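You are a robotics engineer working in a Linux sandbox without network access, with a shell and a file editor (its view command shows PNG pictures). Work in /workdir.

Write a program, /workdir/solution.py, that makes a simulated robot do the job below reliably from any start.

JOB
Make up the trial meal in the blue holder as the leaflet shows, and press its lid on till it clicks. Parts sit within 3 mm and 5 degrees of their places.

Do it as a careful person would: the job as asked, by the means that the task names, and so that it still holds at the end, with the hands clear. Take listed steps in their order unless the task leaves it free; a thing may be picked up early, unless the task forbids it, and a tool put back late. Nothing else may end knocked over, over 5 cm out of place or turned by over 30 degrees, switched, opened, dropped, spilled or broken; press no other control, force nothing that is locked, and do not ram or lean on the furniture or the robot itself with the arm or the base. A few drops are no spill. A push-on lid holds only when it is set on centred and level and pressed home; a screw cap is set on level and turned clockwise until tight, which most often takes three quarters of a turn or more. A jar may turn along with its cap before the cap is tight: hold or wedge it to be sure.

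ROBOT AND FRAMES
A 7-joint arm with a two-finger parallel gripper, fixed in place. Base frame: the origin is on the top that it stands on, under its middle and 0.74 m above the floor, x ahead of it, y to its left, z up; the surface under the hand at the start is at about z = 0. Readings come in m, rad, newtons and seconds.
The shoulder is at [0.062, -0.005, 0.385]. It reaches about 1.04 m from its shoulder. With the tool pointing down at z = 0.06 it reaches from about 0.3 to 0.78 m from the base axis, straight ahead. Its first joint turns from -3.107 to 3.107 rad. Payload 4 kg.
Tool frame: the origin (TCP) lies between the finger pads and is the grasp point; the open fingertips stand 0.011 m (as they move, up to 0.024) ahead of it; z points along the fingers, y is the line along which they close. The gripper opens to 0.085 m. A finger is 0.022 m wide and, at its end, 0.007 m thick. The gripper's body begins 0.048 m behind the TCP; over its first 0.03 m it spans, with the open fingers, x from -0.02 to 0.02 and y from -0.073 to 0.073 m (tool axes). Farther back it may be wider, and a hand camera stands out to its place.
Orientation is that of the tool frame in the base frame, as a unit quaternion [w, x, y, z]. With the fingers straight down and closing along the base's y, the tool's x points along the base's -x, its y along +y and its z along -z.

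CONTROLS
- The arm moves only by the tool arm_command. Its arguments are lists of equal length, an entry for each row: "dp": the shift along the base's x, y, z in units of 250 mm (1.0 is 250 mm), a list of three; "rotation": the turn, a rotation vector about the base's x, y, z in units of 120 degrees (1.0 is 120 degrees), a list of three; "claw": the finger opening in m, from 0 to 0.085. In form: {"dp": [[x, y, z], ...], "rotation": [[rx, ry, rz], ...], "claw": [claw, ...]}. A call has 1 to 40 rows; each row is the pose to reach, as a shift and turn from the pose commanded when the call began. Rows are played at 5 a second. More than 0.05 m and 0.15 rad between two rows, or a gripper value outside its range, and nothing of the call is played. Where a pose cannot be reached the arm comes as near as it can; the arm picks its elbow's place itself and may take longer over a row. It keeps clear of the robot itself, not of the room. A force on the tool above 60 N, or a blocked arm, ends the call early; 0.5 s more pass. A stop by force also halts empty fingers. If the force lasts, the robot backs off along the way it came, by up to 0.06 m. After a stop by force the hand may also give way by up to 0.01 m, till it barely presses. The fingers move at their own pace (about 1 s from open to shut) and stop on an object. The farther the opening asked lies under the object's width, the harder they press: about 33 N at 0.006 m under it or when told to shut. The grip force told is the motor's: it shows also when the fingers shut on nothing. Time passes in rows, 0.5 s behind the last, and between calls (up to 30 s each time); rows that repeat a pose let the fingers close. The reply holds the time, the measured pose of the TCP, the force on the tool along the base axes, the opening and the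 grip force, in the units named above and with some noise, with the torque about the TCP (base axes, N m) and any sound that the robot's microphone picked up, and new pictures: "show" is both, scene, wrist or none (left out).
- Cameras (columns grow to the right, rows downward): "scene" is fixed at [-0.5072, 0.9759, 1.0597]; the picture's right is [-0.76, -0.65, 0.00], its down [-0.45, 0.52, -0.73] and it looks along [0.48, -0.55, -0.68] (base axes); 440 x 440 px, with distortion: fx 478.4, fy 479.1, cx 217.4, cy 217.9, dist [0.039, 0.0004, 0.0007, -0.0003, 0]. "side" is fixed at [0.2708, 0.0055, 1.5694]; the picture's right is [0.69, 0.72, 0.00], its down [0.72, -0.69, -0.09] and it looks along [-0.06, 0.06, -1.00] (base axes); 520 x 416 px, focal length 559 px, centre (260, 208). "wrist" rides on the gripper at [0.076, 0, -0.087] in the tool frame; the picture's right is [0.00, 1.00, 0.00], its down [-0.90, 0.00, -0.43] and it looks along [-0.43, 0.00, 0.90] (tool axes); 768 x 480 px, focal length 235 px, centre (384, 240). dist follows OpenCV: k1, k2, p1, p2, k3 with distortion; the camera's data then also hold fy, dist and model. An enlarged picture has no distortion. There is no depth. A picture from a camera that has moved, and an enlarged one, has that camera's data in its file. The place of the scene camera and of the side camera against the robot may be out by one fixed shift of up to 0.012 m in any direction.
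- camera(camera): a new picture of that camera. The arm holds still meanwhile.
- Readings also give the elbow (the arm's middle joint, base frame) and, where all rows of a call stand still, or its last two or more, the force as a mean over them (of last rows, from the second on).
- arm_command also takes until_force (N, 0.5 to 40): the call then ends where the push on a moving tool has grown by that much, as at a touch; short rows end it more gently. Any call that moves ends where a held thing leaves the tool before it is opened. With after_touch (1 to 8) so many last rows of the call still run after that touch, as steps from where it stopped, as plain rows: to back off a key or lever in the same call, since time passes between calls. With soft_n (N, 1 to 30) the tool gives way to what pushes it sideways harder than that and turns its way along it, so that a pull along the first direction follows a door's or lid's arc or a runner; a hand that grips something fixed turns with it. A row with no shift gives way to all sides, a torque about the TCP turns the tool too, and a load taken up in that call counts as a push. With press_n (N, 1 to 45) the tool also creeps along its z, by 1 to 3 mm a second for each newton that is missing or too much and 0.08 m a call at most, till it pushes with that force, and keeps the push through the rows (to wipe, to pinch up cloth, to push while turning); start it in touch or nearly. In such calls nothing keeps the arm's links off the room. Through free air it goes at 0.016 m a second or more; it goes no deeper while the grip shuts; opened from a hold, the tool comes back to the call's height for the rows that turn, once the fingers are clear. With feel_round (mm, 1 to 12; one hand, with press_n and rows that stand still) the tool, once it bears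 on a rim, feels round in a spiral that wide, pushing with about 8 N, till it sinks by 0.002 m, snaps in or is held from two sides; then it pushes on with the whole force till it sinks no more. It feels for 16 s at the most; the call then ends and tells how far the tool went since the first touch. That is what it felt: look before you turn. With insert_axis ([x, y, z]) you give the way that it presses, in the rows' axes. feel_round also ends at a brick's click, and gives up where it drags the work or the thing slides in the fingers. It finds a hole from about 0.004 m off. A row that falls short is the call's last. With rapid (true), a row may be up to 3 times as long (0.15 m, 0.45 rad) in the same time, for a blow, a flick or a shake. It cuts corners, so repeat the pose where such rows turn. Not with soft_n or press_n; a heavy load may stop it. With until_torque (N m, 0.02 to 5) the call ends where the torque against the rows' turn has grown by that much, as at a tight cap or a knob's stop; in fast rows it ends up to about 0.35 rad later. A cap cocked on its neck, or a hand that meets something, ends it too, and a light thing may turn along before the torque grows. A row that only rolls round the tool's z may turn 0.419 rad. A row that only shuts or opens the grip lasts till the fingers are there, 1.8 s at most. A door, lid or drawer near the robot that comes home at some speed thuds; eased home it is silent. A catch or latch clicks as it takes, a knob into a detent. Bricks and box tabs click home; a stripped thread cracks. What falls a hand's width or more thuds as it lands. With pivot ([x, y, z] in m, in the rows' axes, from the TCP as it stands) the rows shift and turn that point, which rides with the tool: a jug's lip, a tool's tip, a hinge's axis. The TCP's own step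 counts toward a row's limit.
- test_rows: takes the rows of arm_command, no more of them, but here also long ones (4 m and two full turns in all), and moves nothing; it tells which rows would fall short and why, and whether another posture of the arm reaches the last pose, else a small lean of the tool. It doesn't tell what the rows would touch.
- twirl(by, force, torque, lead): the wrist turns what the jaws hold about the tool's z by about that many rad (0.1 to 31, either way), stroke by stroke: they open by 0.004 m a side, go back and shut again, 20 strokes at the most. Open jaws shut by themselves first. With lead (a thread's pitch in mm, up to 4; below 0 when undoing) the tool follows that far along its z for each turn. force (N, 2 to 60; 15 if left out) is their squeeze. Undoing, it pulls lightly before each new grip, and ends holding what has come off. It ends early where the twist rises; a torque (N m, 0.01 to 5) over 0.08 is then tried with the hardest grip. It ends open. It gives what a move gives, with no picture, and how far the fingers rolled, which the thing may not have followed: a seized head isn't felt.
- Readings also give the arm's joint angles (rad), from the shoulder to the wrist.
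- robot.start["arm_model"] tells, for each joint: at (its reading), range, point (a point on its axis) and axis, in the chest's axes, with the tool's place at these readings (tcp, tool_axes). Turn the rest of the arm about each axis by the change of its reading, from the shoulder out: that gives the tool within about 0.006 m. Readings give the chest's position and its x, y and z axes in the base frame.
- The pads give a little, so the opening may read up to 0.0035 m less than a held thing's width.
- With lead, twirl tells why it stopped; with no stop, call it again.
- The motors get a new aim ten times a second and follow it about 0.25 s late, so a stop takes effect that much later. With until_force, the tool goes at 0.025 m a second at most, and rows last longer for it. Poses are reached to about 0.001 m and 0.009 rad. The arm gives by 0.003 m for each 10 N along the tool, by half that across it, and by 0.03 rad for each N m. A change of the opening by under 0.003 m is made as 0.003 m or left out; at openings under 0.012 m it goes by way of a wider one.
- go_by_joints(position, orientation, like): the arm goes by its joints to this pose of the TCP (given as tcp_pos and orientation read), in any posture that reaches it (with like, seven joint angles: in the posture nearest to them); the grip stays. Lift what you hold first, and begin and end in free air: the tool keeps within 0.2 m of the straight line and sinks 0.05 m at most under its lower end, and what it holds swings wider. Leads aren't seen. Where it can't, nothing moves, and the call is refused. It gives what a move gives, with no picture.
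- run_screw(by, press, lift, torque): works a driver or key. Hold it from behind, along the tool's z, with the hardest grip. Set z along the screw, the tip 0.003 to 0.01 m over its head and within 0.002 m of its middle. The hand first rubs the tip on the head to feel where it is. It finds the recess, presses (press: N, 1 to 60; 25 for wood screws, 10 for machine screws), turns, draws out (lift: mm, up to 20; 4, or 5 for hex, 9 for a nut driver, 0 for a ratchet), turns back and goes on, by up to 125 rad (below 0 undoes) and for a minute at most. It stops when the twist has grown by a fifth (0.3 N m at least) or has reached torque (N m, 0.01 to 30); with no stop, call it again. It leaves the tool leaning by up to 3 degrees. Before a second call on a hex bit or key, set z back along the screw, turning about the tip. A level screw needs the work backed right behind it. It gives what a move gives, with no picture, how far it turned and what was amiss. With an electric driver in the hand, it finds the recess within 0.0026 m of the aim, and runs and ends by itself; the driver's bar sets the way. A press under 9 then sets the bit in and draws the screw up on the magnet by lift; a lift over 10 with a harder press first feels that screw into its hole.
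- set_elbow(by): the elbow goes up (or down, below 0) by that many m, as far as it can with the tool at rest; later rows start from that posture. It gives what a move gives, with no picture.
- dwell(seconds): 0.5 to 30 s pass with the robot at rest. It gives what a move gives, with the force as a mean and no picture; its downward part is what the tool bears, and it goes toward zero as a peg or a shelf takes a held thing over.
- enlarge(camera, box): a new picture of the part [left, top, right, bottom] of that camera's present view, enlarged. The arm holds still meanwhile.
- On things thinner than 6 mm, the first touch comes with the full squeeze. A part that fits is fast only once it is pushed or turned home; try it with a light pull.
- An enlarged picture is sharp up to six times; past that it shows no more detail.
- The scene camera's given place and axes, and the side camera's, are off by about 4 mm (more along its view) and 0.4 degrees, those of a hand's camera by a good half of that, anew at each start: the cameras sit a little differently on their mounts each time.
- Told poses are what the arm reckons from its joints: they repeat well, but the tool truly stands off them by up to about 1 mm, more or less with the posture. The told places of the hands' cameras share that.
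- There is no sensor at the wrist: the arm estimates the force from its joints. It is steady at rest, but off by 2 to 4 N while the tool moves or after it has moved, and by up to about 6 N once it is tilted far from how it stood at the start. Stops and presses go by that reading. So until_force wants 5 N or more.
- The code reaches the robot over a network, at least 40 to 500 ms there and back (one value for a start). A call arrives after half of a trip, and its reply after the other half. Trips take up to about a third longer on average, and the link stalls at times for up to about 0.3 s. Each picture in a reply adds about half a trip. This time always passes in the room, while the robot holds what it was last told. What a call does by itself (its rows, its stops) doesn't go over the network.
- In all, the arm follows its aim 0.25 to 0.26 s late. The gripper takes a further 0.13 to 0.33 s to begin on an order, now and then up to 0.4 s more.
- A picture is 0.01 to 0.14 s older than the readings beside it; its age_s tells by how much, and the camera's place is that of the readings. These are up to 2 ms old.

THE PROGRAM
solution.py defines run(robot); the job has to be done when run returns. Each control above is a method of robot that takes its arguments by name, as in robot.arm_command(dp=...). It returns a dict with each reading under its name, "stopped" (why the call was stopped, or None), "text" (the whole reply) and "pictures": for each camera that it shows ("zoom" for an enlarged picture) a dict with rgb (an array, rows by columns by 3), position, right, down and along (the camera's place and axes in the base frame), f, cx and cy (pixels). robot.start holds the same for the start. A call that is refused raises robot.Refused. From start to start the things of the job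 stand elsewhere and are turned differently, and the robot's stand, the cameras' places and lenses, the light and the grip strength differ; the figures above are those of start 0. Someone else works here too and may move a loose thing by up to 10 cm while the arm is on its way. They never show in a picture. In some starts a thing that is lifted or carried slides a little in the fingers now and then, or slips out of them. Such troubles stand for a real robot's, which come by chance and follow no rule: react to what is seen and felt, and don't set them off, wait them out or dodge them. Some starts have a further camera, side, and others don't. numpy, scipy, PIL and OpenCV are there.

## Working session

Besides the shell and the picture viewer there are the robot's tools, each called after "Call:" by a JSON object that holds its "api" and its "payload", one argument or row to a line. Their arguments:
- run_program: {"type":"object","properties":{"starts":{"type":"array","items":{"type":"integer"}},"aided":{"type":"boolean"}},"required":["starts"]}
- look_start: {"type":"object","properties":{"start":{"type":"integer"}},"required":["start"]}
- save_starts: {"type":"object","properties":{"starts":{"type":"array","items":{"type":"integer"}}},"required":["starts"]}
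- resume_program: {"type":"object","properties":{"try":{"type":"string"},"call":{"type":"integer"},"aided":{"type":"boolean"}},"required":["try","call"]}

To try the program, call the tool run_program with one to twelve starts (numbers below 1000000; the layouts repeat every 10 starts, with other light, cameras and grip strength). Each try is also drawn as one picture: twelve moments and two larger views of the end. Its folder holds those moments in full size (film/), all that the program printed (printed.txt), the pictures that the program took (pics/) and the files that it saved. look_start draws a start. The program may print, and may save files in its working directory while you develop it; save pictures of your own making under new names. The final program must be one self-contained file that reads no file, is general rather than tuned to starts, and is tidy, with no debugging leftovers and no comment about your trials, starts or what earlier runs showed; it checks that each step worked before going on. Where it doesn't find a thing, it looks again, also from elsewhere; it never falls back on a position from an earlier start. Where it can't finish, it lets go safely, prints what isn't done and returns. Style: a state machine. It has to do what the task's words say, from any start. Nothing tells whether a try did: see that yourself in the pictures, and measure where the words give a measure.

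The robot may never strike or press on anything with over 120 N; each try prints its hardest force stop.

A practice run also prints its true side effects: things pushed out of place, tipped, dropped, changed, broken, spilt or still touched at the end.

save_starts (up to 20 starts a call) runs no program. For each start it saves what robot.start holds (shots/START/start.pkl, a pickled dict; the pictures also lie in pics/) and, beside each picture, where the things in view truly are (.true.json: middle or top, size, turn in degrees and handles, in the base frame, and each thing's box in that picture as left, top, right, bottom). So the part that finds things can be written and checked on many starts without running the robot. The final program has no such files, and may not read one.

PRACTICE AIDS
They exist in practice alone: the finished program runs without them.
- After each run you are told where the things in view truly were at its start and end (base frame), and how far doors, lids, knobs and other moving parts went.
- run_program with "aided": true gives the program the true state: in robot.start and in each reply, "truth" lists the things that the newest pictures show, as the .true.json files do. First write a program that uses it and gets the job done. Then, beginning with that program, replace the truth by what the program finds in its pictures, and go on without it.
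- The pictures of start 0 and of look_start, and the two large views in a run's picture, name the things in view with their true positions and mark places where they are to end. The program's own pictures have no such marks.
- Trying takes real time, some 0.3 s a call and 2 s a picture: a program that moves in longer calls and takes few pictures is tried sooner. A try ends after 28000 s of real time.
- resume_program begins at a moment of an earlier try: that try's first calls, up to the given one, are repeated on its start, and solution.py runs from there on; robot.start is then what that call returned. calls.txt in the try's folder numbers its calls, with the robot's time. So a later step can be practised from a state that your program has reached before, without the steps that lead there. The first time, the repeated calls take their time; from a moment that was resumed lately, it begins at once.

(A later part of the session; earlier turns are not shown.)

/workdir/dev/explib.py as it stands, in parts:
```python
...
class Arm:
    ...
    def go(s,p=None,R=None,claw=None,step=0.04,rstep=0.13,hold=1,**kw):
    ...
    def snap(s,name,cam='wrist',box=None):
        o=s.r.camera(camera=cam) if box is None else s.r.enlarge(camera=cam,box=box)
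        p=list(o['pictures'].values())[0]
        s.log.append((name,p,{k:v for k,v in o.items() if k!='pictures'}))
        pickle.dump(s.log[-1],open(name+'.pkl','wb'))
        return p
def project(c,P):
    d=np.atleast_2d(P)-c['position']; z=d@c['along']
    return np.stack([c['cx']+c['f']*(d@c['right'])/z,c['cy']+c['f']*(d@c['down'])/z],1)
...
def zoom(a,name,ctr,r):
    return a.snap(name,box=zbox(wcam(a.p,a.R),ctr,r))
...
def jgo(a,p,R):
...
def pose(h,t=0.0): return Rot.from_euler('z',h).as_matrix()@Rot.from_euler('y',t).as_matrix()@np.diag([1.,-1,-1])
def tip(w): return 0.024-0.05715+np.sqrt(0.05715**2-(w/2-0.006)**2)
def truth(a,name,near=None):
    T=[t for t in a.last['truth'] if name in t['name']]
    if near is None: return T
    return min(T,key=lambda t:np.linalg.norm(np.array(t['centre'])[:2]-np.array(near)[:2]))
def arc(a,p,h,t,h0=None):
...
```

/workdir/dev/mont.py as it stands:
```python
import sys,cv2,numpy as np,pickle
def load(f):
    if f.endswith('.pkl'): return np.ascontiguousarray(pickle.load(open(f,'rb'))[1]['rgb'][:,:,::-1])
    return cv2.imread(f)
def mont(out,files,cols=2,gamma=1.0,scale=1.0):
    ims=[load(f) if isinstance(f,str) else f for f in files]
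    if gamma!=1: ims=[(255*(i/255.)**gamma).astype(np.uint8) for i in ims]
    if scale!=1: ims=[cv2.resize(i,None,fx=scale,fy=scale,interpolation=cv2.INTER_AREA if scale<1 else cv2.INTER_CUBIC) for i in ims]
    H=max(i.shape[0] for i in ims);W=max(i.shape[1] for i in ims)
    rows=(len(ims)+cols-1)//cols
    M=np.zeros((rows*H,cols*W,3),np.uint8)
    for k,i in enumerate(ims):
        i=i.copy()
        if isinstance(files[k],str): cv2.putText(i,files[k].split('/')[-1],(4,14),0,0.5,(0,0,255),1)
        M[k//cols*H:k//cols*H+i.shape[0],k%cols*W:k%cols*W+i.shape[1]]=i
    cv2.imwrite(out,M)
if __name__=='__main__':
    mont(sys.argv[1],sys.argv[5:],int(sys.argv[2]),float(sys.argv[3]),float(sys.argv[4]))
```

View /workdir/v/a.png

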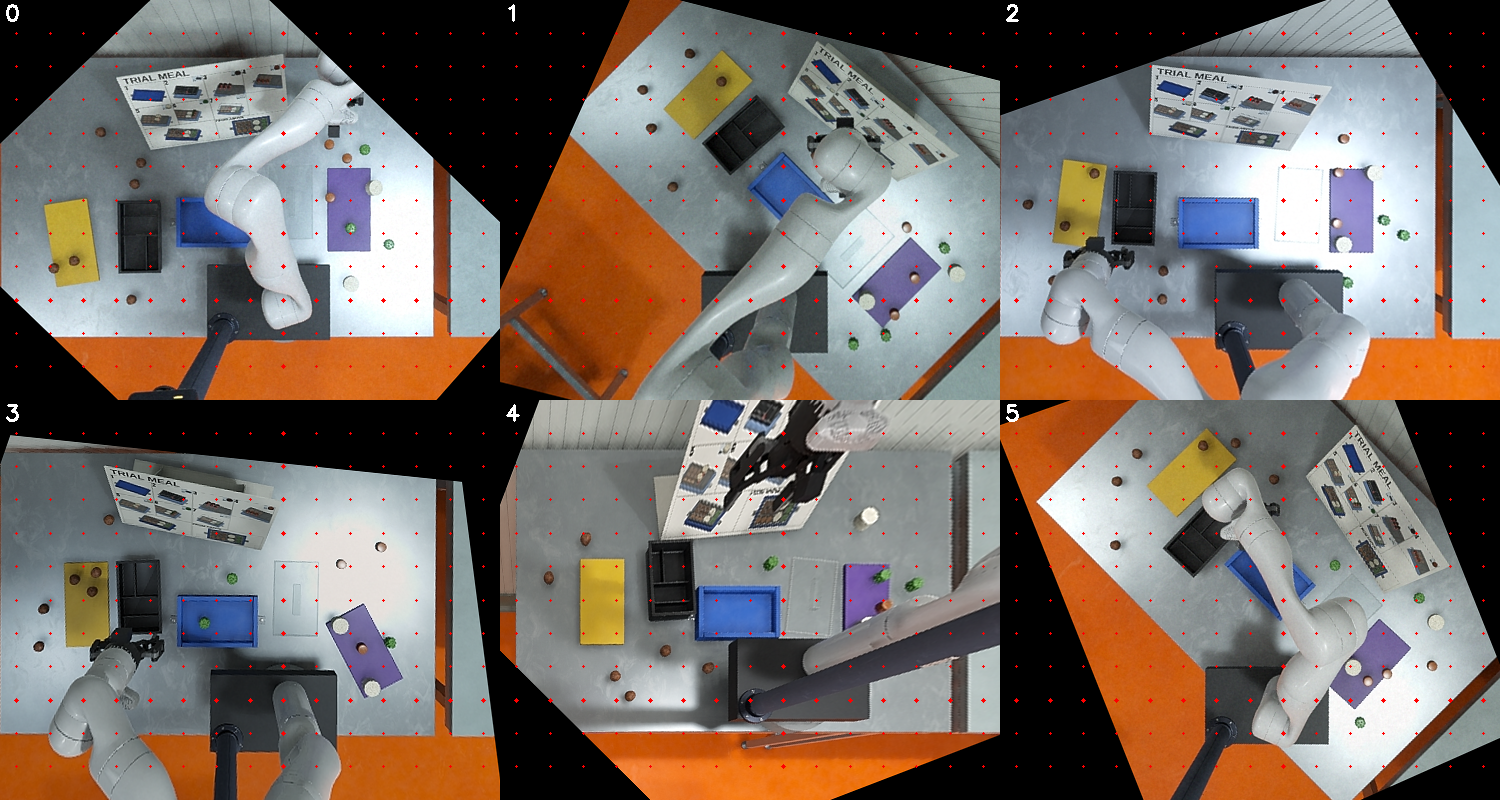

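View /workdir/v/b.png

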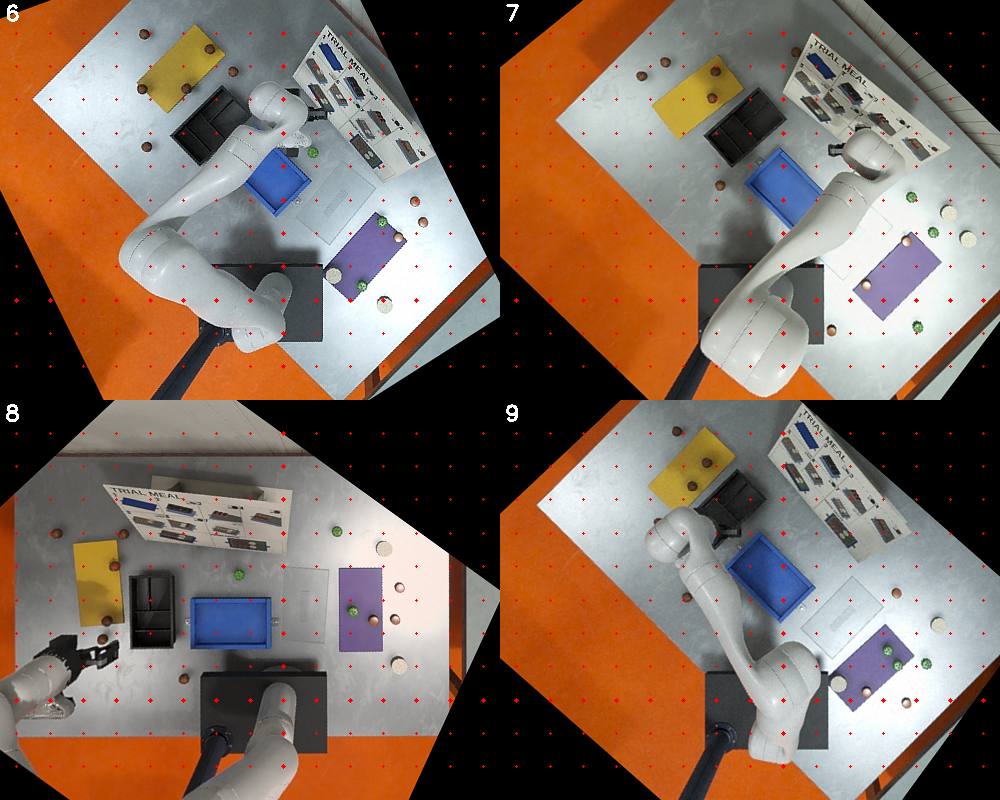

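```bash
cd /workdir; cat dev/explib.py > solution.py; cat >> solution.py <<'E'
def run(robot):
    a=Arm(robot); pi=np.pi
    T0=robot.start['truth']
    tr=[t for t in T0 if 'tray' in t['name']][0]; O=np.array(tr['centre'])*[1,1,0]; y=np.radians(tr['yaw']); eu=np.array([np.cos(y),np.sin(y),0]); ev=np.cross([0,0,1],eu)
    jobs=[('gravy',-82.3,-36,0.030,0.007,0.001),('gravy',-49,-36,0.030,0.007,0.002),('gravy',-15.7,-36,0.030,0.007,0.0035),
          ('rice',31,27.2,0.047,0.009,0.002),('rice',31,-27.2,0.047,0.009,0.004),
          ('pea',80,36.3,0.032,0.008,0.001),('pea',80,0,0.032,0.008,0.002),('pea',80,-36.3,0.032,0.008,0.0035)]
    jgo(a,[0.25,0.25,0.2],pose(0.9))
    used=[]
    via=lambda az:arc(a,[0.06+0.27*np.cos(az),0.27*np.sin(az),0.11],az,0)
    for k,(name,u,v,w,depth,dl) in enumerate(jobs):
        it=[t for t in T0 if name in t['name'] and t not in used and t['tilt']<5][0]; used.append(it)
        c=np.array(it['centre']); az=np.arctan2(c[1],c[0]-0.06); r=np.hypot(c[1],c[0]-0.06)
        t=0.0
        if r<0.26: t=np.arcsin((0.26-r)/0.31)
        a.claw=w+0.014
        via(0.9); via(-0.4)
        R=pose(az,t); tipp=np.array([c[0],c[1],it['foot_top_z'][1]-depth]); 
        g=tipp-R[:,2]*tip(w)
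        arc(a,g+[0,0,0.05],az,t)
        print('NOW',truth(a,name,c))
        a.go(g,step=0.02); a.snap(f'open{k}',box=[294,190,474,302]); a.go(claw=w-dl,hold=3)
        print('  GRIP',name,'under',dl,'tilt',round(np.degrees(t)),truth(a,name,c),a.last['gripper_width'],a.last['grip_force'])
        a.snap(f'shut{k}',box=[294,190,474,302])
        a.go(g+[0,0,0.07],step=0.02)
        print('  LIFT',truth(a,name,c),a.last['gripper_width'],a.last['grip_force'])
        arc(a,[0.06+0.27*np.cos(-0.4),0.27*np.sin(-0.4),0.11],-0.4,t);arc(a,[0.06+0.27*np.cos(0.9),0.27*np.sin(0.9),0.11],0.9,t)
        tr=truth(a,'tray'); print('TRAY',tr)
        h=pi/2; R=pose(h,t); S=O+eu*u/1000+ev*v/1000
        g=S+[0,0,0.040+0.011*np.sin(abs(t))]-R[:,2]*tip(w)
        arc(a,g+[0,0,0.03],h,t)
        a.snap(f'held{k}',box=[264,170,504,350])
        a.go(g,step=0.02,hold=2)
        f=lambda t:(np.round([(np.array(t['centre'])-S)@eu*1000,(np.array(t['centre'])-S)@ev*1000,t['centre'][2]*1000],1),t['yaw'],t['tilt'],t['size'])
        b=truth(a,name,S)
        a.go(claw=w+0.004,hold=4); print(a.last['text'].split('chest axes')[1])
        a.go(g+[0,0,0.05],step=0.02)
        print('RESULT',name,u,v,'before',f(b),'after',f(truth(a,name,S)))
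    arc(a,O+[0,-0.076,0.17],pi/2,0); zoom(a,'end',O+[0,0,0.02],[0.112,0.068,0.02])
E
```

```text
(no output)
```

Call:
{"api": "run_program", "payload": {
  "starts": [2],
  "aided": true
}}

```text
start 2: the program ran to its end; ended at 259 s after 123 calls; force stops 0; side effects: none; picture: runs/009_start2/film.png
truly, at the start (base frame, m): four-part tray middle [0.286, 0.446, 0.019], turned 178.0 degrees; frozen meatball middle [0.232, 0.649, 0.025], turned 173.0 degrees; frozen meatball middle [0.016, 0.365, 0.015], turned 79.0 degrees; frozen meatball middle [0.292, 0.761, 0.015], turned 179.0 degrees; frozen meatball middle [0.385, 0.564, 0.025], turned -144.0 degrees; frozen meatball middle [0.069, 0.685, 0.015], turned -170.0 degrees; frozen meatball middle [0.098, 0.362, 0.015], turned -135.0 degrees; gravy pellet middle [0.391, -0.15, 0.02], turned 131.0 degrees; gravy pellet middle [0.242, -0.145, 0.02], turned 177.0 degrees; gravy pellet middle [0.49, -0.171, 0.01], turned 18.0 degrees; rice portion middle [0.39, -0.252, 0.022], turned -135.0 degrees; rice portion middle [0.182, -0.162, 0.022], turned -23.0 degrees; pea portion middle [0.206, -0.347, 0.011], turned 173.0 degrees; pea portion middle [0.066, -0.181, 0.011], turned 144.0 degrees; pea portion middle [0.25, -0.289, 0.011], turned 35.0 degrees; clear lid middle [0.292, -0.039, 0.013], turned -3.0 degrees
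truly, at the end (base frame, m): four-part tray middle [0.286, 0.446, 0.019], turned 178.0 degrees; frozen meatball middle [0.232, 0.649, 0.025], turned 173.0 degrees; frozen meatball middle [0.016, 0.365, 0.015], turned 79.0 degrees; frozen meatball middle [0.292, 0.761, 0.015], turned 179.0 degrees; frozen meatball middle [0.385, 0.564, 0.025], turned -144.0 degrees; frozen meatball middle [0.069, 0.685, 0.015], turned -170.0 degrees; frozen meatball middle [0.098, 0.362, 0.015], turned -135.0 degrees; gravy pellet middle [0.391, -0.15, 0.02], turned 131.0 degrees; gravy pellet middle [0.242, -0.145, 0.02], turned 177.0 degrees; gravy pellet middle [0.303, 0.481, 0.014], turned 133.0 degrees; rice portion middle [0.254, 0.42, 0.016], turned -10.0 degrees; rice portion middle [0.256, 0.474, 0.016], turned 123.0 degrees; pea portion middle [0.205, 0.413, 0.015], turned -31.0 degrees; pea portion middle [0.208, 0.448, 0.015], turned -39.0 degrees; pea portion middle [0.207, 0.485, 0.015], turned -177.0 degrees; clear lid middle [0.292, -0.039, 0.013], turned -3.0 degrees
w 0.0464 t 230.6
arc [ 0.25   -0.289   0.0871] err mm [-0.3 -0.4 -0.2] q [-1.168, 0.735, -0.237, 2.194, 0.609, 0.276, -0.593] w 0.0464 t 233.8
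NOW {'name': 'pea portion', 'centre': [0.25, -0.289, 0.011], 'size': [0.033, 0.032, 0.022], 'yaw': 35.0, 'tilt': 0, 'foot_top_z': [0.0, 0.022]}
at [ 0.25   -0.289   0.0371] err mm [ 0.  -0.1  0.4] rot [ 0.1  -0.05 -0.14] q [-1.061, 0.864, -0.091, 2.19, 0.646, 0.113, -0.634] F [1.2, -0.8, 1.8] w 0.0464 0.1 t 235.3
at [ 0.25   -0.289   0.0371] err mm [ 0.  -0.1  0.4] rot [ 0.05  0.1  -0.14] q [-1.061, 0.862, -0.091, 2.192, 0.646, 0.113, -0.634] F [1.3, -0.9, 2.1] w 0.0312 6.1 t 237.6
  GRIP pea under 0.0035 tilt 0 {'name': 'pea portion', 'centre': [0.25, -0.289, 0.011], 'size': [0.033, 0.032, 0.022], 'yaw': 35.0, 'tilt': 0, 'foot_top_z': [0.0, 0.022]} 0.0312 6.1
at [ 0.25   -0.289   0.1071] err mm [-0.2  0.2  0.2] rot [ 0.    0.   -0.14] q [-1.223, 0.688, -0.316, 2.189, 0.611, 0.349, -0.597] F [-0.6, -1.5, 0.8] w 0.0312 6.5 t 239.4
  LIFT {'name': 'pea portion', 'centre': [0.25, -0.289, 0.081], 'size': [0.033, 0.032, 0.022], 'yaw': 35.0, 'tilt': 0, 'foot_top_z': [0.07, 0.092]} 0.0312 6.5
arc [ 0.3087 -0.1051  0.11  ] err mm [-0.4  0.2  0.4] q [-0.527, 0.609, -0.166, 2.433, 0.744, 0.145, -0.752] w 0.0312 t 242.5
arc [0.2278 0.2115 0.11  ] err mm [-0.6 -0.5  0. ] q [0.695, 0.623, -0.267, 2.429, 0.962, 0.187, -0.967] w 0.0312 t 246.6
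TRAY [{'name': 'four-part tray', 'centre': [0.286, 0.446, 0.019], 'size': [0.214, 0.126, 0.038], 'yaw': 178.0, 'tilt': 0, 'foot_top_z': [0.0, 0.038]}]
arc [0.2073 0.4851 0.0931] err mm [-0.3 -0.5 -0. ] q [0.871, 1.009, -0.698, 1.628, 0.836, 0.824, -0.363] w 0.0312 t 250.8
at [0.2073 0.4851 0.0631] err mm [-0.4 -0.2  0.2] rot [ 0.16 -0.    0.  ] q [0.892, 1.058, -0.656, 1.627, 0.869, 0.771, -0.386] F [0.0, -1.5, 1.2] w 0.0312 5.5 t 252.5
at [0.2073 0.4851 0.0631] err mm [-0.4 -0.2  0.3] rot [ 0.16 -0.    0.  ] q [0.892, 1.058, -0.656, 1.627, 0.869, 0.771, -0.386] F [-0.1, -1.5, 1.3] w 0.0364 0.1 t 254.6
: [[1.0, 0.0, 0.0], [0.0, 1.0, 0.0], [0.0, 0.0, 1.0]]
at [0.2073 0.4851 0.1131] err mm [ 0.1 -0.5  0.2] rot [ 0.16 -0.    0.  ] q [0.852, 0.981, -0.733, 1.621, 0.817, 0.867, -0.347] F [0.6, 0.2, -0.2] w 0.0364 0.0 t 256.0
RESULT pea 80 -36.3 before (array([ 0.3,  0.1, 37. ]), -178.0, 0, [0.033, 0.032, 0.022]) after (array([ 0.3,  0.1, 15. ]), -177.0, 0, [0.033, 0.032, 0.022])
arc [0.286 0.37  0.17 ] err mm [ 0.2 -0.3  0.2] q [0.497, 0.785, -0.813, 1.855, 0.759, 0.841, -0.133] w 0.0364 t 258.9
```

```bash
cd /workdir; grep -E "GRIP|LIFT|RESULT|STOP" runs/009_start2/printed.txt | cut -c1-230; python3 dev/mont.py v/a.png 4 0.8 0.5 $(for k in 0 1 2 3 4 5 6 7; do echo runs/009_start2/shut$k.pkl; done) $(for k in 2 3 4 5 6 7; do echo runs/009_start2/held$k.pkl; done) runs/009_start2/end.pkl
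```

```text
  GRIP gravy under 0.001 tilt 0 {'name': 'gravy pellet', 'centre': [0.391, -0.15, 0.02], 'size': [0.03, 0.03, 0.019], 'yaw': 131.0, 'tilt': 0, 'foot_top_z': [0.01, 0.029]} 0.0292 0.0
  LIFT {'name': 'gravy pellet', 'centre': [0.391, -0.15, 0.02], 'size': [0.03, 0.03, 0.019], 'yaw': 131.0, 'tilt': 0, 'foot_top_z': [0.01, 0.029]} 0.0292 0.1
RESULT gravy -82.3 -36 before (array([-43.4, 628. ,  20. ]), 131.0, 0, [0.03, 0.03, 0.019]) after (array([-43.4, 628. ,  20. ]), 131.0, 0, [0.03, 0.03, 0.019])
  GRIP gravy under 0.002 tilt 5 {'name': 'gravy pellet', 'centre': [0.242, -0.145, 0.02], 'size': [0.03, 0.03, 0.019], 'yaw': 177.0, 'tilt': 0, 'foot_top_z': [0.01, 0.029]} 0.028 0.1
  LIFT {'name': 'gravy pellet', 'centre': [0.242, -0.145, 0.02], 'size': [0.03, 0.03, 0.019], 'yaw': 177.0, 'tilt': 0, 'foot_top_z': [0.01, 0.029]} 0.028 0.1
RESULT gravy -49 -36 before (array([ 72.3, 628.2,  20. ]), 177.0, 0, [0.03, 0.03, 0.019]) after (array([ 72.3, 628.2,  20. ]), 177.0, 0, [0.03, 0.03, 0.019])
  GRIP gravy under 0.0035 tilt 0 {'name': 'gravy pellet', 'centre': [0.49, -0.171, 0.01], 'size': [0.03, 0.03, 0.019], 'yaw': 19.0, 'tilt': 0, 'foot_top_z': [0.0, 0.019]} 0.0276 2.7
  LIFT {'name': 'gravy pellet', 'centre': [0.489, -0.171, 0.079], 'size': [0.03, 0.03, 0.019], 'yaw': 19.0, 'tilt': 0, 'foot_top_z': [0.07, 0.089]} 0.0276 2.9
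RESULT gravy -15.7 -36 before (array([-0.1,  0.4, 38. ]), 130.0, 0, [0.03, 0.03, 0.019]) after (array([-0.1,  0.4, 14. ]), 133.0, 0, [0.03, 0.03, 0.019])
  GRIP rice under 0.002 tilt 0 {'name': 'rice portion', 'centre': [0.39, -0.252, 0.022], 'size': [0.047, 0.047, 0.024], 'yaw': -135.0, 'tilt': 0, 'foot_top_z': [0.01, 0.034]} 0.046 1.7
  LIFT {'name': 'rice portion', 'centre': [0.39, -0.252, 0.092], 'size': [0.047, 0.047, 0.024], 'yaw': -135.0, 'tilt': 0, 'foot_top_z': [0.08, 0.104]} 0.046 1.5
RESULT rice 31 27.2 before (array([ 0.1, -0.1, 37. ]), -8.0, 0, [0.047, 0.047, 0.024]) after (array([ 0.1, -0.1, 16. ]), -10.0, 0, [0.047, 0.047, 0.024])
  GRIP rice under 0.004 tilt 11 {'name': 'rice portion', 'centre': [0.182, -0.162, 0.022], 'size': [0.047, 0.047, 0.024], 'yaw': -23.0, 'tilt': 0, 'foot_top_z': [0.01, 0.034]} 0.0448 5.0
  LIFT {'name': 'rice portion', 'centre': [0.182, -0.162, 0.092], 'size': [0.047, 0.047, 0.024], 'yaw': -23.0, 'tilt': 0, 'foot_top_z': [0.08, 0.104]} 0.0448 5.3
RESULT rice 31 -27.2 before (array([-0. ,  0.3, 38. ]), 120.0, 0, [0.047, 0.047, 0.024]) after (array([-0. ,  0.3, 16. ]), 123.0, 0, [0.047, 0.047, 0.024])
STOP time_s: 170.5
  GRIP pea under 0.001 tilt 0 {'name': 'pea portion', 'centre': [0.206, -0.347, 0.011], 'size': [0.033, 0.032, 0.022], 'yaw': 173.0, 'tilt': 0, 'foot_top_z': [0.0, 0.022]} 0.0332 0.0
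  LIFT {'name': 'pea portion', 'centre': [0.206, -0.347, 0.081], 'size': [0.033, 0.032, 0.022], 'yaw': 173.0, 'tilt': 0, 'foot_top_z': [0.07, 0.092]} 0.0308 0.7
RESULT pea 80 36.3 before (array([-0.2, -0.5, 37. ]), -30.0, 0, [0.033, 0.032, 0.022]) after (array([-0.2, -0.5, 15. ]), -31.0, 0, [0.033, 0.032, 0.022])
STOP time_s: 204.2
  GRIP pea under 0.002 tilt 15 {'name': 'pea portion', 'centre': [0.066, -0.181, 0.011], 'size': [0.033, 0.032, 0.022], 'yaw': 144.0, 'tilt': 0, 'foot_top_z': [0.0, 0.022]} 0.0396 0.1
  LIFT {'name': 'pea portion', 'centre': [0.066, -0.182, 0.081], 'size': [0.033, 0.032, 0.022], 'yaw': 144.0, 'tilt': 0, 'foot_top_z': [0.07, 0.092]} 0.0304 0.0
RESULT pea 80 0 before (array([ 0.1, -0.2, 39. ]), -38.0, 0, [0.033, 0.032, 0.022]) after (array([-2. ,  0.7, 15. ]), -39.0, 0, [0.033, 0.032, 0.022])
  GRIP pea under 0.0035 tilt 0 {'name': 'pea portion', 'centre': [0.25, -0.289, 0.011], 'size': [0.033, 0.032, 0.022], 'yaw': 35.0, 'tilt': 0, 'foot_top_z': [0.0, 0.022]} 0.0312 6.1
  LIFT {'name': 'pea portion', 'centre': [0.25, -0.289, 0.081], 'size': [0.033, 0.032, 0.022], 'yaw': 35.0, 'tilt': 0, 'foot_top_z': [0.07, 0.092]} 0.0312 6.5
RESULT pea 80 -36.3 before (array([ 0.3,  0.1, 37. ]), -178.0, 0, [0.033, 0.032, 0.022]) after (array([ 0.3,  0.1, 15. ]), -177.0, 0, [0.033, 0.032, 0.022])
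```

View /workdir/v/a.png

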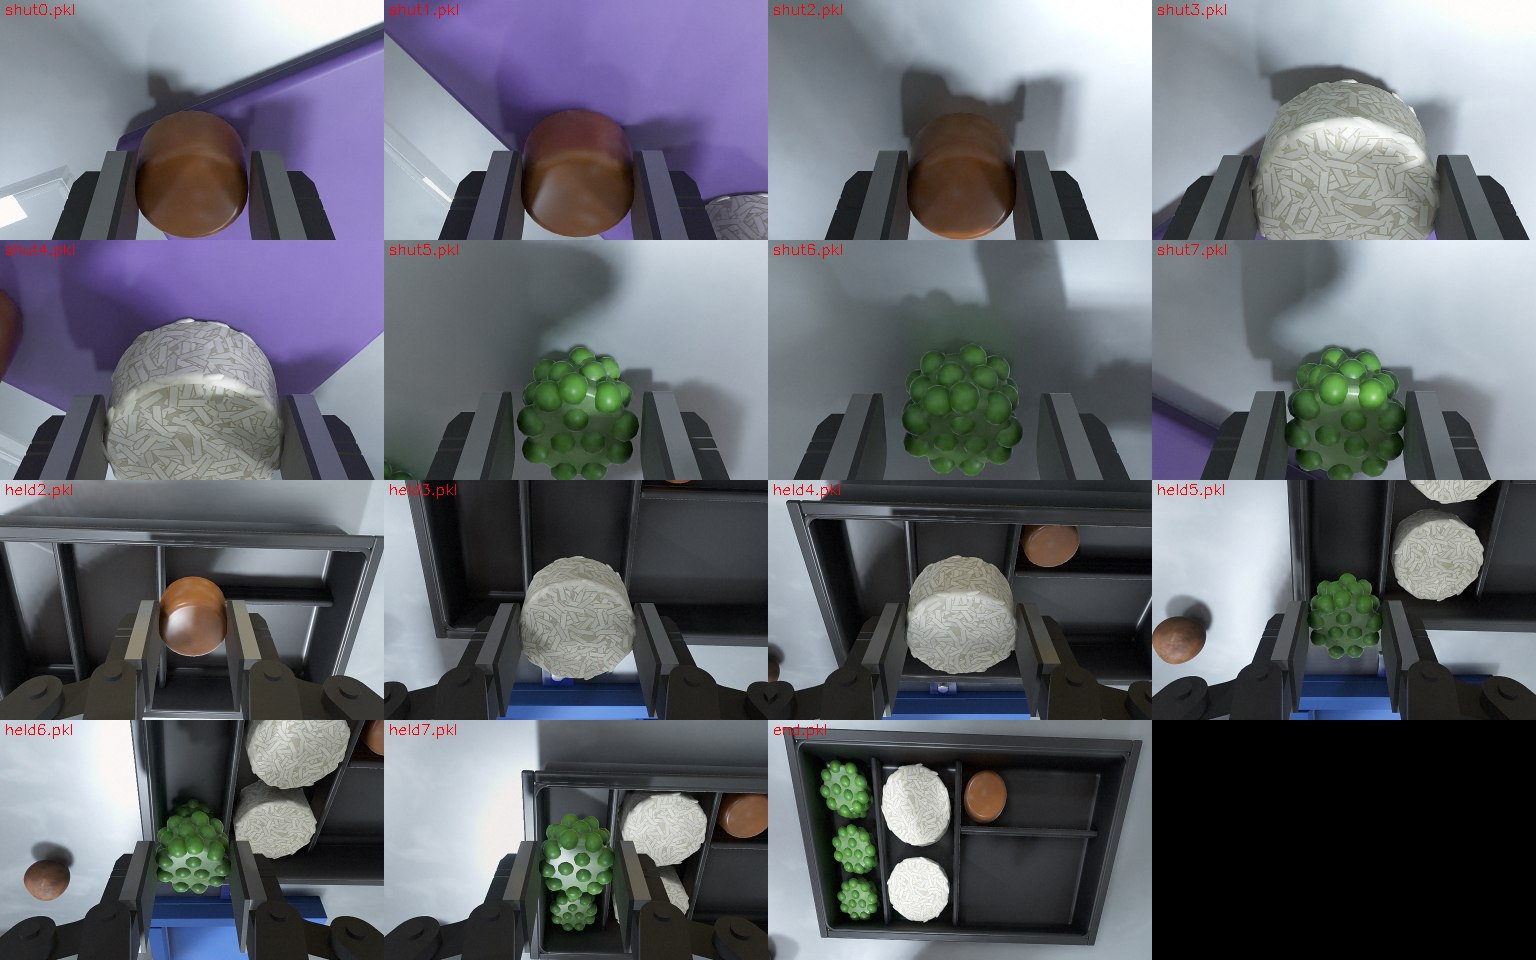

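```bash
cd /workdir; grep -A22 "STOP" runs/009_start2/printed.txt | cut -c1-400; grep -n "stopped\|left" runs/009_start2/calls.txt | head; sed -n 75,100p runs/009_start2/calls.txt | cut -c1-250
```

```text
STOP time_s: 170.5
tcp_pos: [0.2061, -0.3471, 0.0372]
orientation: [0.0, 0.833, -0.553, 0.0]
wrist_force: [0.6, -1.6, 0.9]
mean force: [0.58, -1.62, 1.12]
wrist_torque: [0.19, 0.13, 0.15]
gripper_width: 0.0332
grip_force: 0.0
joint angles: [-1.223, 0.873, -0.065, 2.094, 0.276, 0.183, -0.264]
elbow: [0.1651, -0.3051, 0.6559]
joints allow a turn about the tool's z of: [4.189, -4.363]
chest position: [-0.0001, -0.0, 0.3847]
chest axes: [[1.0, 0.0, 0.0], [0.0, 1.0, 0.0], [0.0, 0.0, 1.0]]
stopped in row 4: the held thing left the tool; the commanded pose is now the measured one
  GRIP pea under 0.001 tilt 0 {'name': 'pea portion', 'centre': [0.206, -0.347, 0.011], 'size': [0.033, 0.032, 0.022], 'yaw': 173.0, 'tilt': 0, 'foot_top_z': [0.0, 0.022]} 0.0332 0.0
at [ 0.206  -0.347   0.1071] err mm [-0.3  0.  -0.3] rot [0. 0. 0.] q [-1.274, 0.693, -0.136, 2.094, 0.243, 0.368, -0.23] F [0.2, -1.1, 1.3] w 0.0308 0.7 t 172.4
  LIFT {'name': 'pea portion', 'centre': [0.206, -0.347, 0.081], 'size': [0.033, 0.032, 0.022], 'yaw': 173.0, 'tilt': 0, 'foot_top_z': [0.07, 0.092]} 0.0308 0.7
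arc [ 0.3087 -0.1051  0.11  ] err mm [-0.5  0.3  0.3] q [-0.445, 0.6, -0.059, 2.44, 0.354, 0.106, -0.356] w 0.0308 t 176.4
arc [0.2278 0.2115 0.11  ] err mm [-0.9  0.2 -0.6] q [0.843, 0.604, -0.075, 2.438, 0.421, 0.108, -0.422] w 0.0308 t 180.3
TRAY [{'name': 'four-part tray', 'centre': [0.286, 0.446, 0.019], 'size': [0.214, 0.126, 0.038], 'yaw': 178.0, 'tilt': 0, 'foot_top_z': [0.0, 0.038]}]
arc [0.2048 0.4125 0.0931] err mm [-0.1  0.4 -0.6] q [0.967, 0.834, -0.394, 1.881, 0.583, 0.543, -0.183] w 0.0308 t 183.6
at [0.2048 0.4125 0.0631] err mm [0.  0.5 0.3] rot [ 0.    0.   -0.16] q [0.998, 0.89, -0.346, 1.885, 0.614, 0.473, -0.213] F [0.6, -0.7, 1.3] w 0.0308 1.0 t 185.3
at [0.2048 0.4125 0.0631] err mm [0.  0.5 0.3] rot [ 0.    0.   -0.16] q [0.998, 0.89, -0.346, 1.885, 0.614, 0.473, -0.213] F [0.6, -0.7, 1.3] w 0.0364 0.0 t 187.3
--
STOP time_s: 204.2
tcp_pos: [0.066, -0.1861, 0.0365]
orientation: [-0.089, 0.712, -0.69, -0.094]
wrist_force: [0.7, -0.7, 1.9]
mean force: [0.61, -0.74, 2.14]
wrist_torque: [-0.07, 0.23, 0.12]
gripper_width: 0.0396
grip_force: 0.1
joint angles: [-1.55, 0.911, -0.012, 2.443, 0.262, 0.051, -0.262]
elbow: [0.0622, -0.332, 0.6431]
joints allow a turn about the tool's z of: [4.538, -4.538]
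chest position: [-0.0001, -0.0, 0.3847]
chest axes: [[1.0, 0.0, 0.0], [0.0, 1.0, 0.0], [0.0, 0.0, 1.0]]
stopped in row 4: the held thing left the tool; the commanded pose is now the measured one
  GRIP pea under 0.002 tilt 15 {'name': 'pea portion', 'centre': [0.066, -0.181, 0.011], 'size': [0.033, 0.032, 0.022], 'yaw': 144.0, 'tilt': 0, 'foot_top_z': [0.0, 0.022]} 0.0396 0.1
at [ 0.0662 -0.1869  0.1064] err mm [ 0.2 -0.   0.5] rot [0. 0. 0.] q [-1.623, 0.654, -0.112, 2.45, 0.223, 0.307, -0.237] F [-0.2, -1.0, 1.2] w 0.0304 0.0 t 206.1
  LIFT {'name': 'pea portion', 'centre': [0.066, -0.182, 0.081], 'size': [0.033, 0.032, 0.022], 'yaw': 144.0, 'tilt': 0, 'foot_top_z': [0.07, 0.092]} 0.0304 0.0
arc [ 0.3087 -0.1051  0.11  ] err mm [0.  0.4 0. ] q [-0.642, 0.716, -0.326, 2.18, 0.377, 0.571, -0.386] w 0.0304 t 210.1
arc [0.2278 0.2115 0.11  ] err mm [-0.  -0.5  0. ] q [0.496, 0.775, -0.56, 2.176, 0.628, 0.648, -0.644] w 0.0304 t 214.0
TRAY [{'name': 'four-part tray', 'centre': [0.286, 0.446, 0.019], 'size': [0.214, 0.126, 0.038], 'yaw': 178.0, 'tilt': 0, 'foot_top_z': [0.0, 0.038]}]
arc [0.206  0.4547 0.0952] err mm [-0.2  0.   0. ] q [0.951, 1.082, -0.67, 1.433, 0.695, 1.154, -0.246] w 0.0304 t 217.8
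at [0.206  0.4547 0.0652] err mm [ 0.1 -0.1 -0.3] rot [-0.29  0.04 -0.33] q [0.963, 1.131, -0.642, 1.433, 0.717, 1.103, -0.258] F [-0.3, -1.0, 0.8] w 0.0304 0.1 t 219.5
at [0.206  0.4547 0.0652] err mm [ 0.1 -0.1 -0.2] rot [-0.21  0.02  0.16] q [0.963, 1.129, -0.642, 1.435, 0.721, 1.103, -0.253] F [-0.4, -1.2, 1.2] w 0.0364 0.1 t 221.6
75 153.2 s arm_command
76 154.7 s arm_command
77 158.6 s arm_command
78 162.4 s arm_command
79 166.5 s arm_command
80 167.9 s arm_command
81 168.1 s enlarge
82 170.5 s arm_command
83 170.6 s enlarge
84 172.4 s arm_command
85 176.4 s arm_command
86 180.3 s arm_command
87 183.6 s arm_command
88 183.7 s enlarge
89 185.3 s arm_command
90 187.3 s arm_command
91 188.8 s arm_command
92 192.1 s arm_command
93 195.9 s arm_command
94 200.0 s arm_command
95 201.4 s arm_command
96 201.6 s enlarge
97 204.2 s arm_command
98 204.3 s enlarge
99 206.1 s arm_command
100 210.1 s arm_command
```

View /workdir/runs/009_start2/film.png

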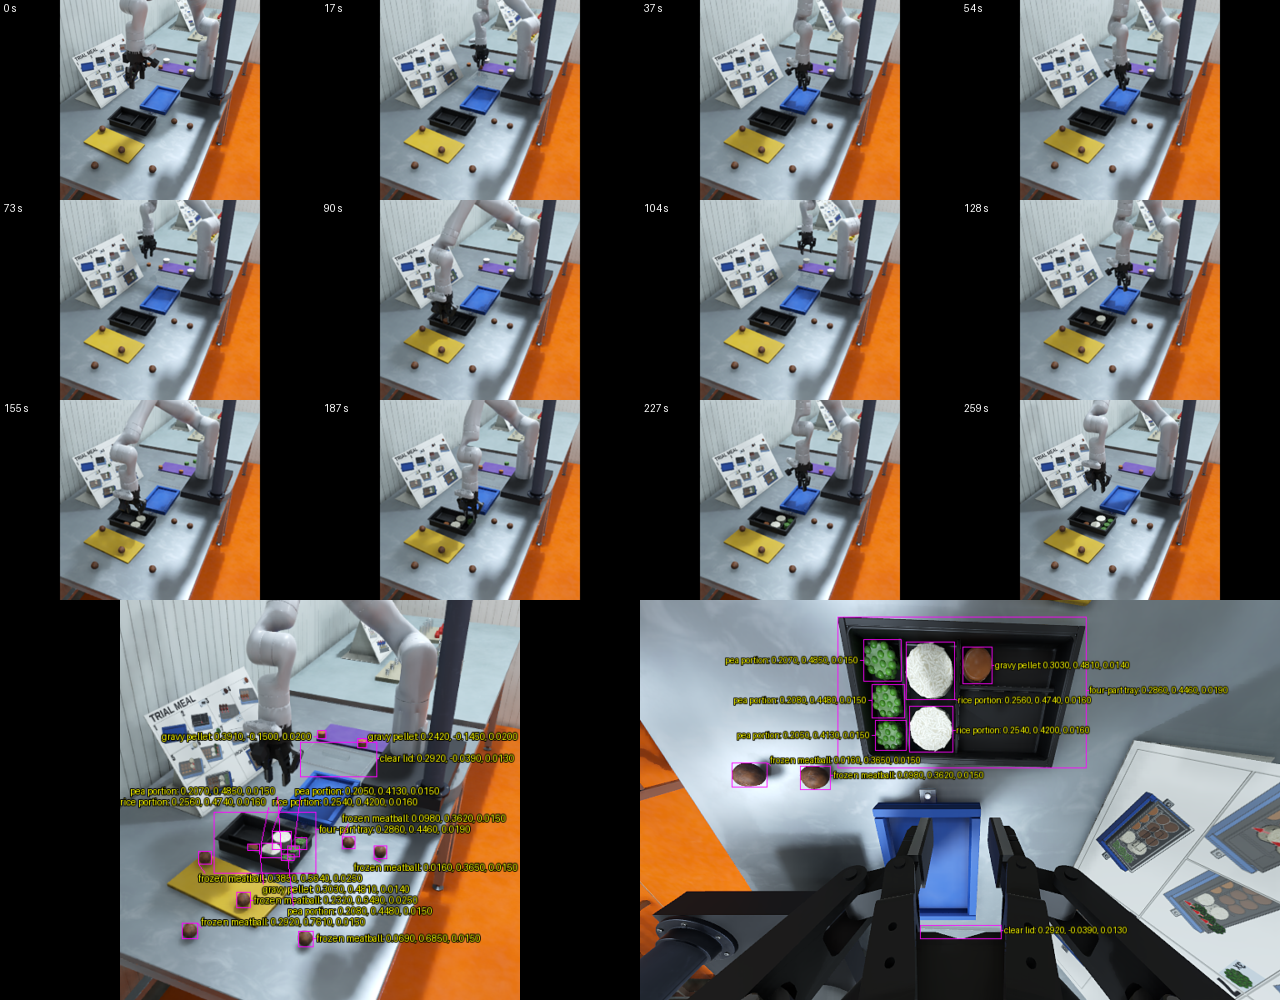

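```bash
cd /workdir; cat dev/explib.py > solution.py; cat >> solution.py <<'E'
def rectify(c,O,w,h,res):
    xs=(np.arange(int(w/res))+0.5)*res-w/2; ys=(np.arange(int(h/res))+0.5)*res-h/2
    P=np.array(O)+xs[None,:,None]*np.array([1.,0,0])+ys[:,None,None]*np.array([0,1.,0])
    u=project(c,P.reshape(-1,3)).reshape(len(ys),len(xs),2).astype(np.float32)-0.5
    return cv2.remap(c['rgb'],u[...,0],u[...,1],cv2.INTER_LINEAR),P
def run(robot):
    a=Arm(robot); pi=np.pi
    T0=robot.start['truth']
    a.go(a.p*[1,1,0]+[0,0,0.42])
    S=[]
    azs=np.radians([85,45,5,-35,-75,-115])
    for k,az in enumerate(azs):
        R=pose(az,np.radians(-15)); cam=np.array([0.06+0.43*np.cos(az),0.43*np.sin(az),0.62]); p=cam-R@[0.076,0,-0.087]
        if k==0: jgo(a,p,R)
        else: arc(a,p,az,np.radians(-15))
        S.append(a.snap(f'sur{k}',box=[144,0,624,300]))
        if k in (1,3): a.snap(f'full{k}')
    votes=0
    for c in S[:5]:
        im,P=rectify(c,[0.3,0.1,0.015],0.7,0.8,0.002); r=im.astype(int)
        votes=votes+((r[...,2]>r[...,0]*1.8+10)&(r[...,2]>r[...,1]*1.3))
    n,l,st,ce=cv2.connectedComponentsWithStats((votes>=2).astype(np.uint8)); k=1+np.argmax(st[1:,4])
    (x,y),(w,h),an=cv2.minAreaRect(P[l==k][:,:2].astype(np.float32)); print('holder',x,y,w,h,an)
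    az=np.arctan2(y,x-0.06); r=max(np.hypot(y,x-0.06),0.235); p=np.array([0.06+r*np.cos(az),r*np.sin(az),0.2])
    arc(a,p+[0,0,0.2],az,0); arc(a,p,az,0)
    print(robot.set_elbow(by=0.3)['text'])
    for k,g in enumerate((-pi/2,0,pi/2)):
        arc(a,p,az+g,0); a.go(hold=2); zoom(a,f'holder{k}',[x,y,0.012],[0.13,0.13,0.012]); print('W',a.last['gripper_width'])
        a.snap(f'fing{k}',box=[264,190,504,340])
    a.go(claw=0.03,hold=2); a.snap('fing30',box=[320,210,448,290]); print('W30',a.last['gripper_width'])
    a.go(claw=0.0,hold=2); a.snap('fing0',box=[320,210,448,290]); a.go(claw=0.085,hold=2)
    for name in ('lid','tray'):
        t=[t for t in T0 if name in t['name']][0]; c=np.array(t['centre']); az=np.arctan2(c[1],c[0]-0.06); r=max(np.hypot(c[1],c[0]-0.06),0.235)
        p=np.array([0.06+r*np.cos(az),r*np.sin(az),0.2])
        if name=='tray': arc(a,[0.06+0.27*np.cos(az),0.27*np.sin(az),0.2],az,0)
        for k,g in enumerate((pi/2,0,-pi/2)):
            arc(a,p,az+g,0); a.go(hold=2); zoom(a,f'{name}{k}',c,[0.125,0.125,0.015])
E
```

```text
(no output)
```

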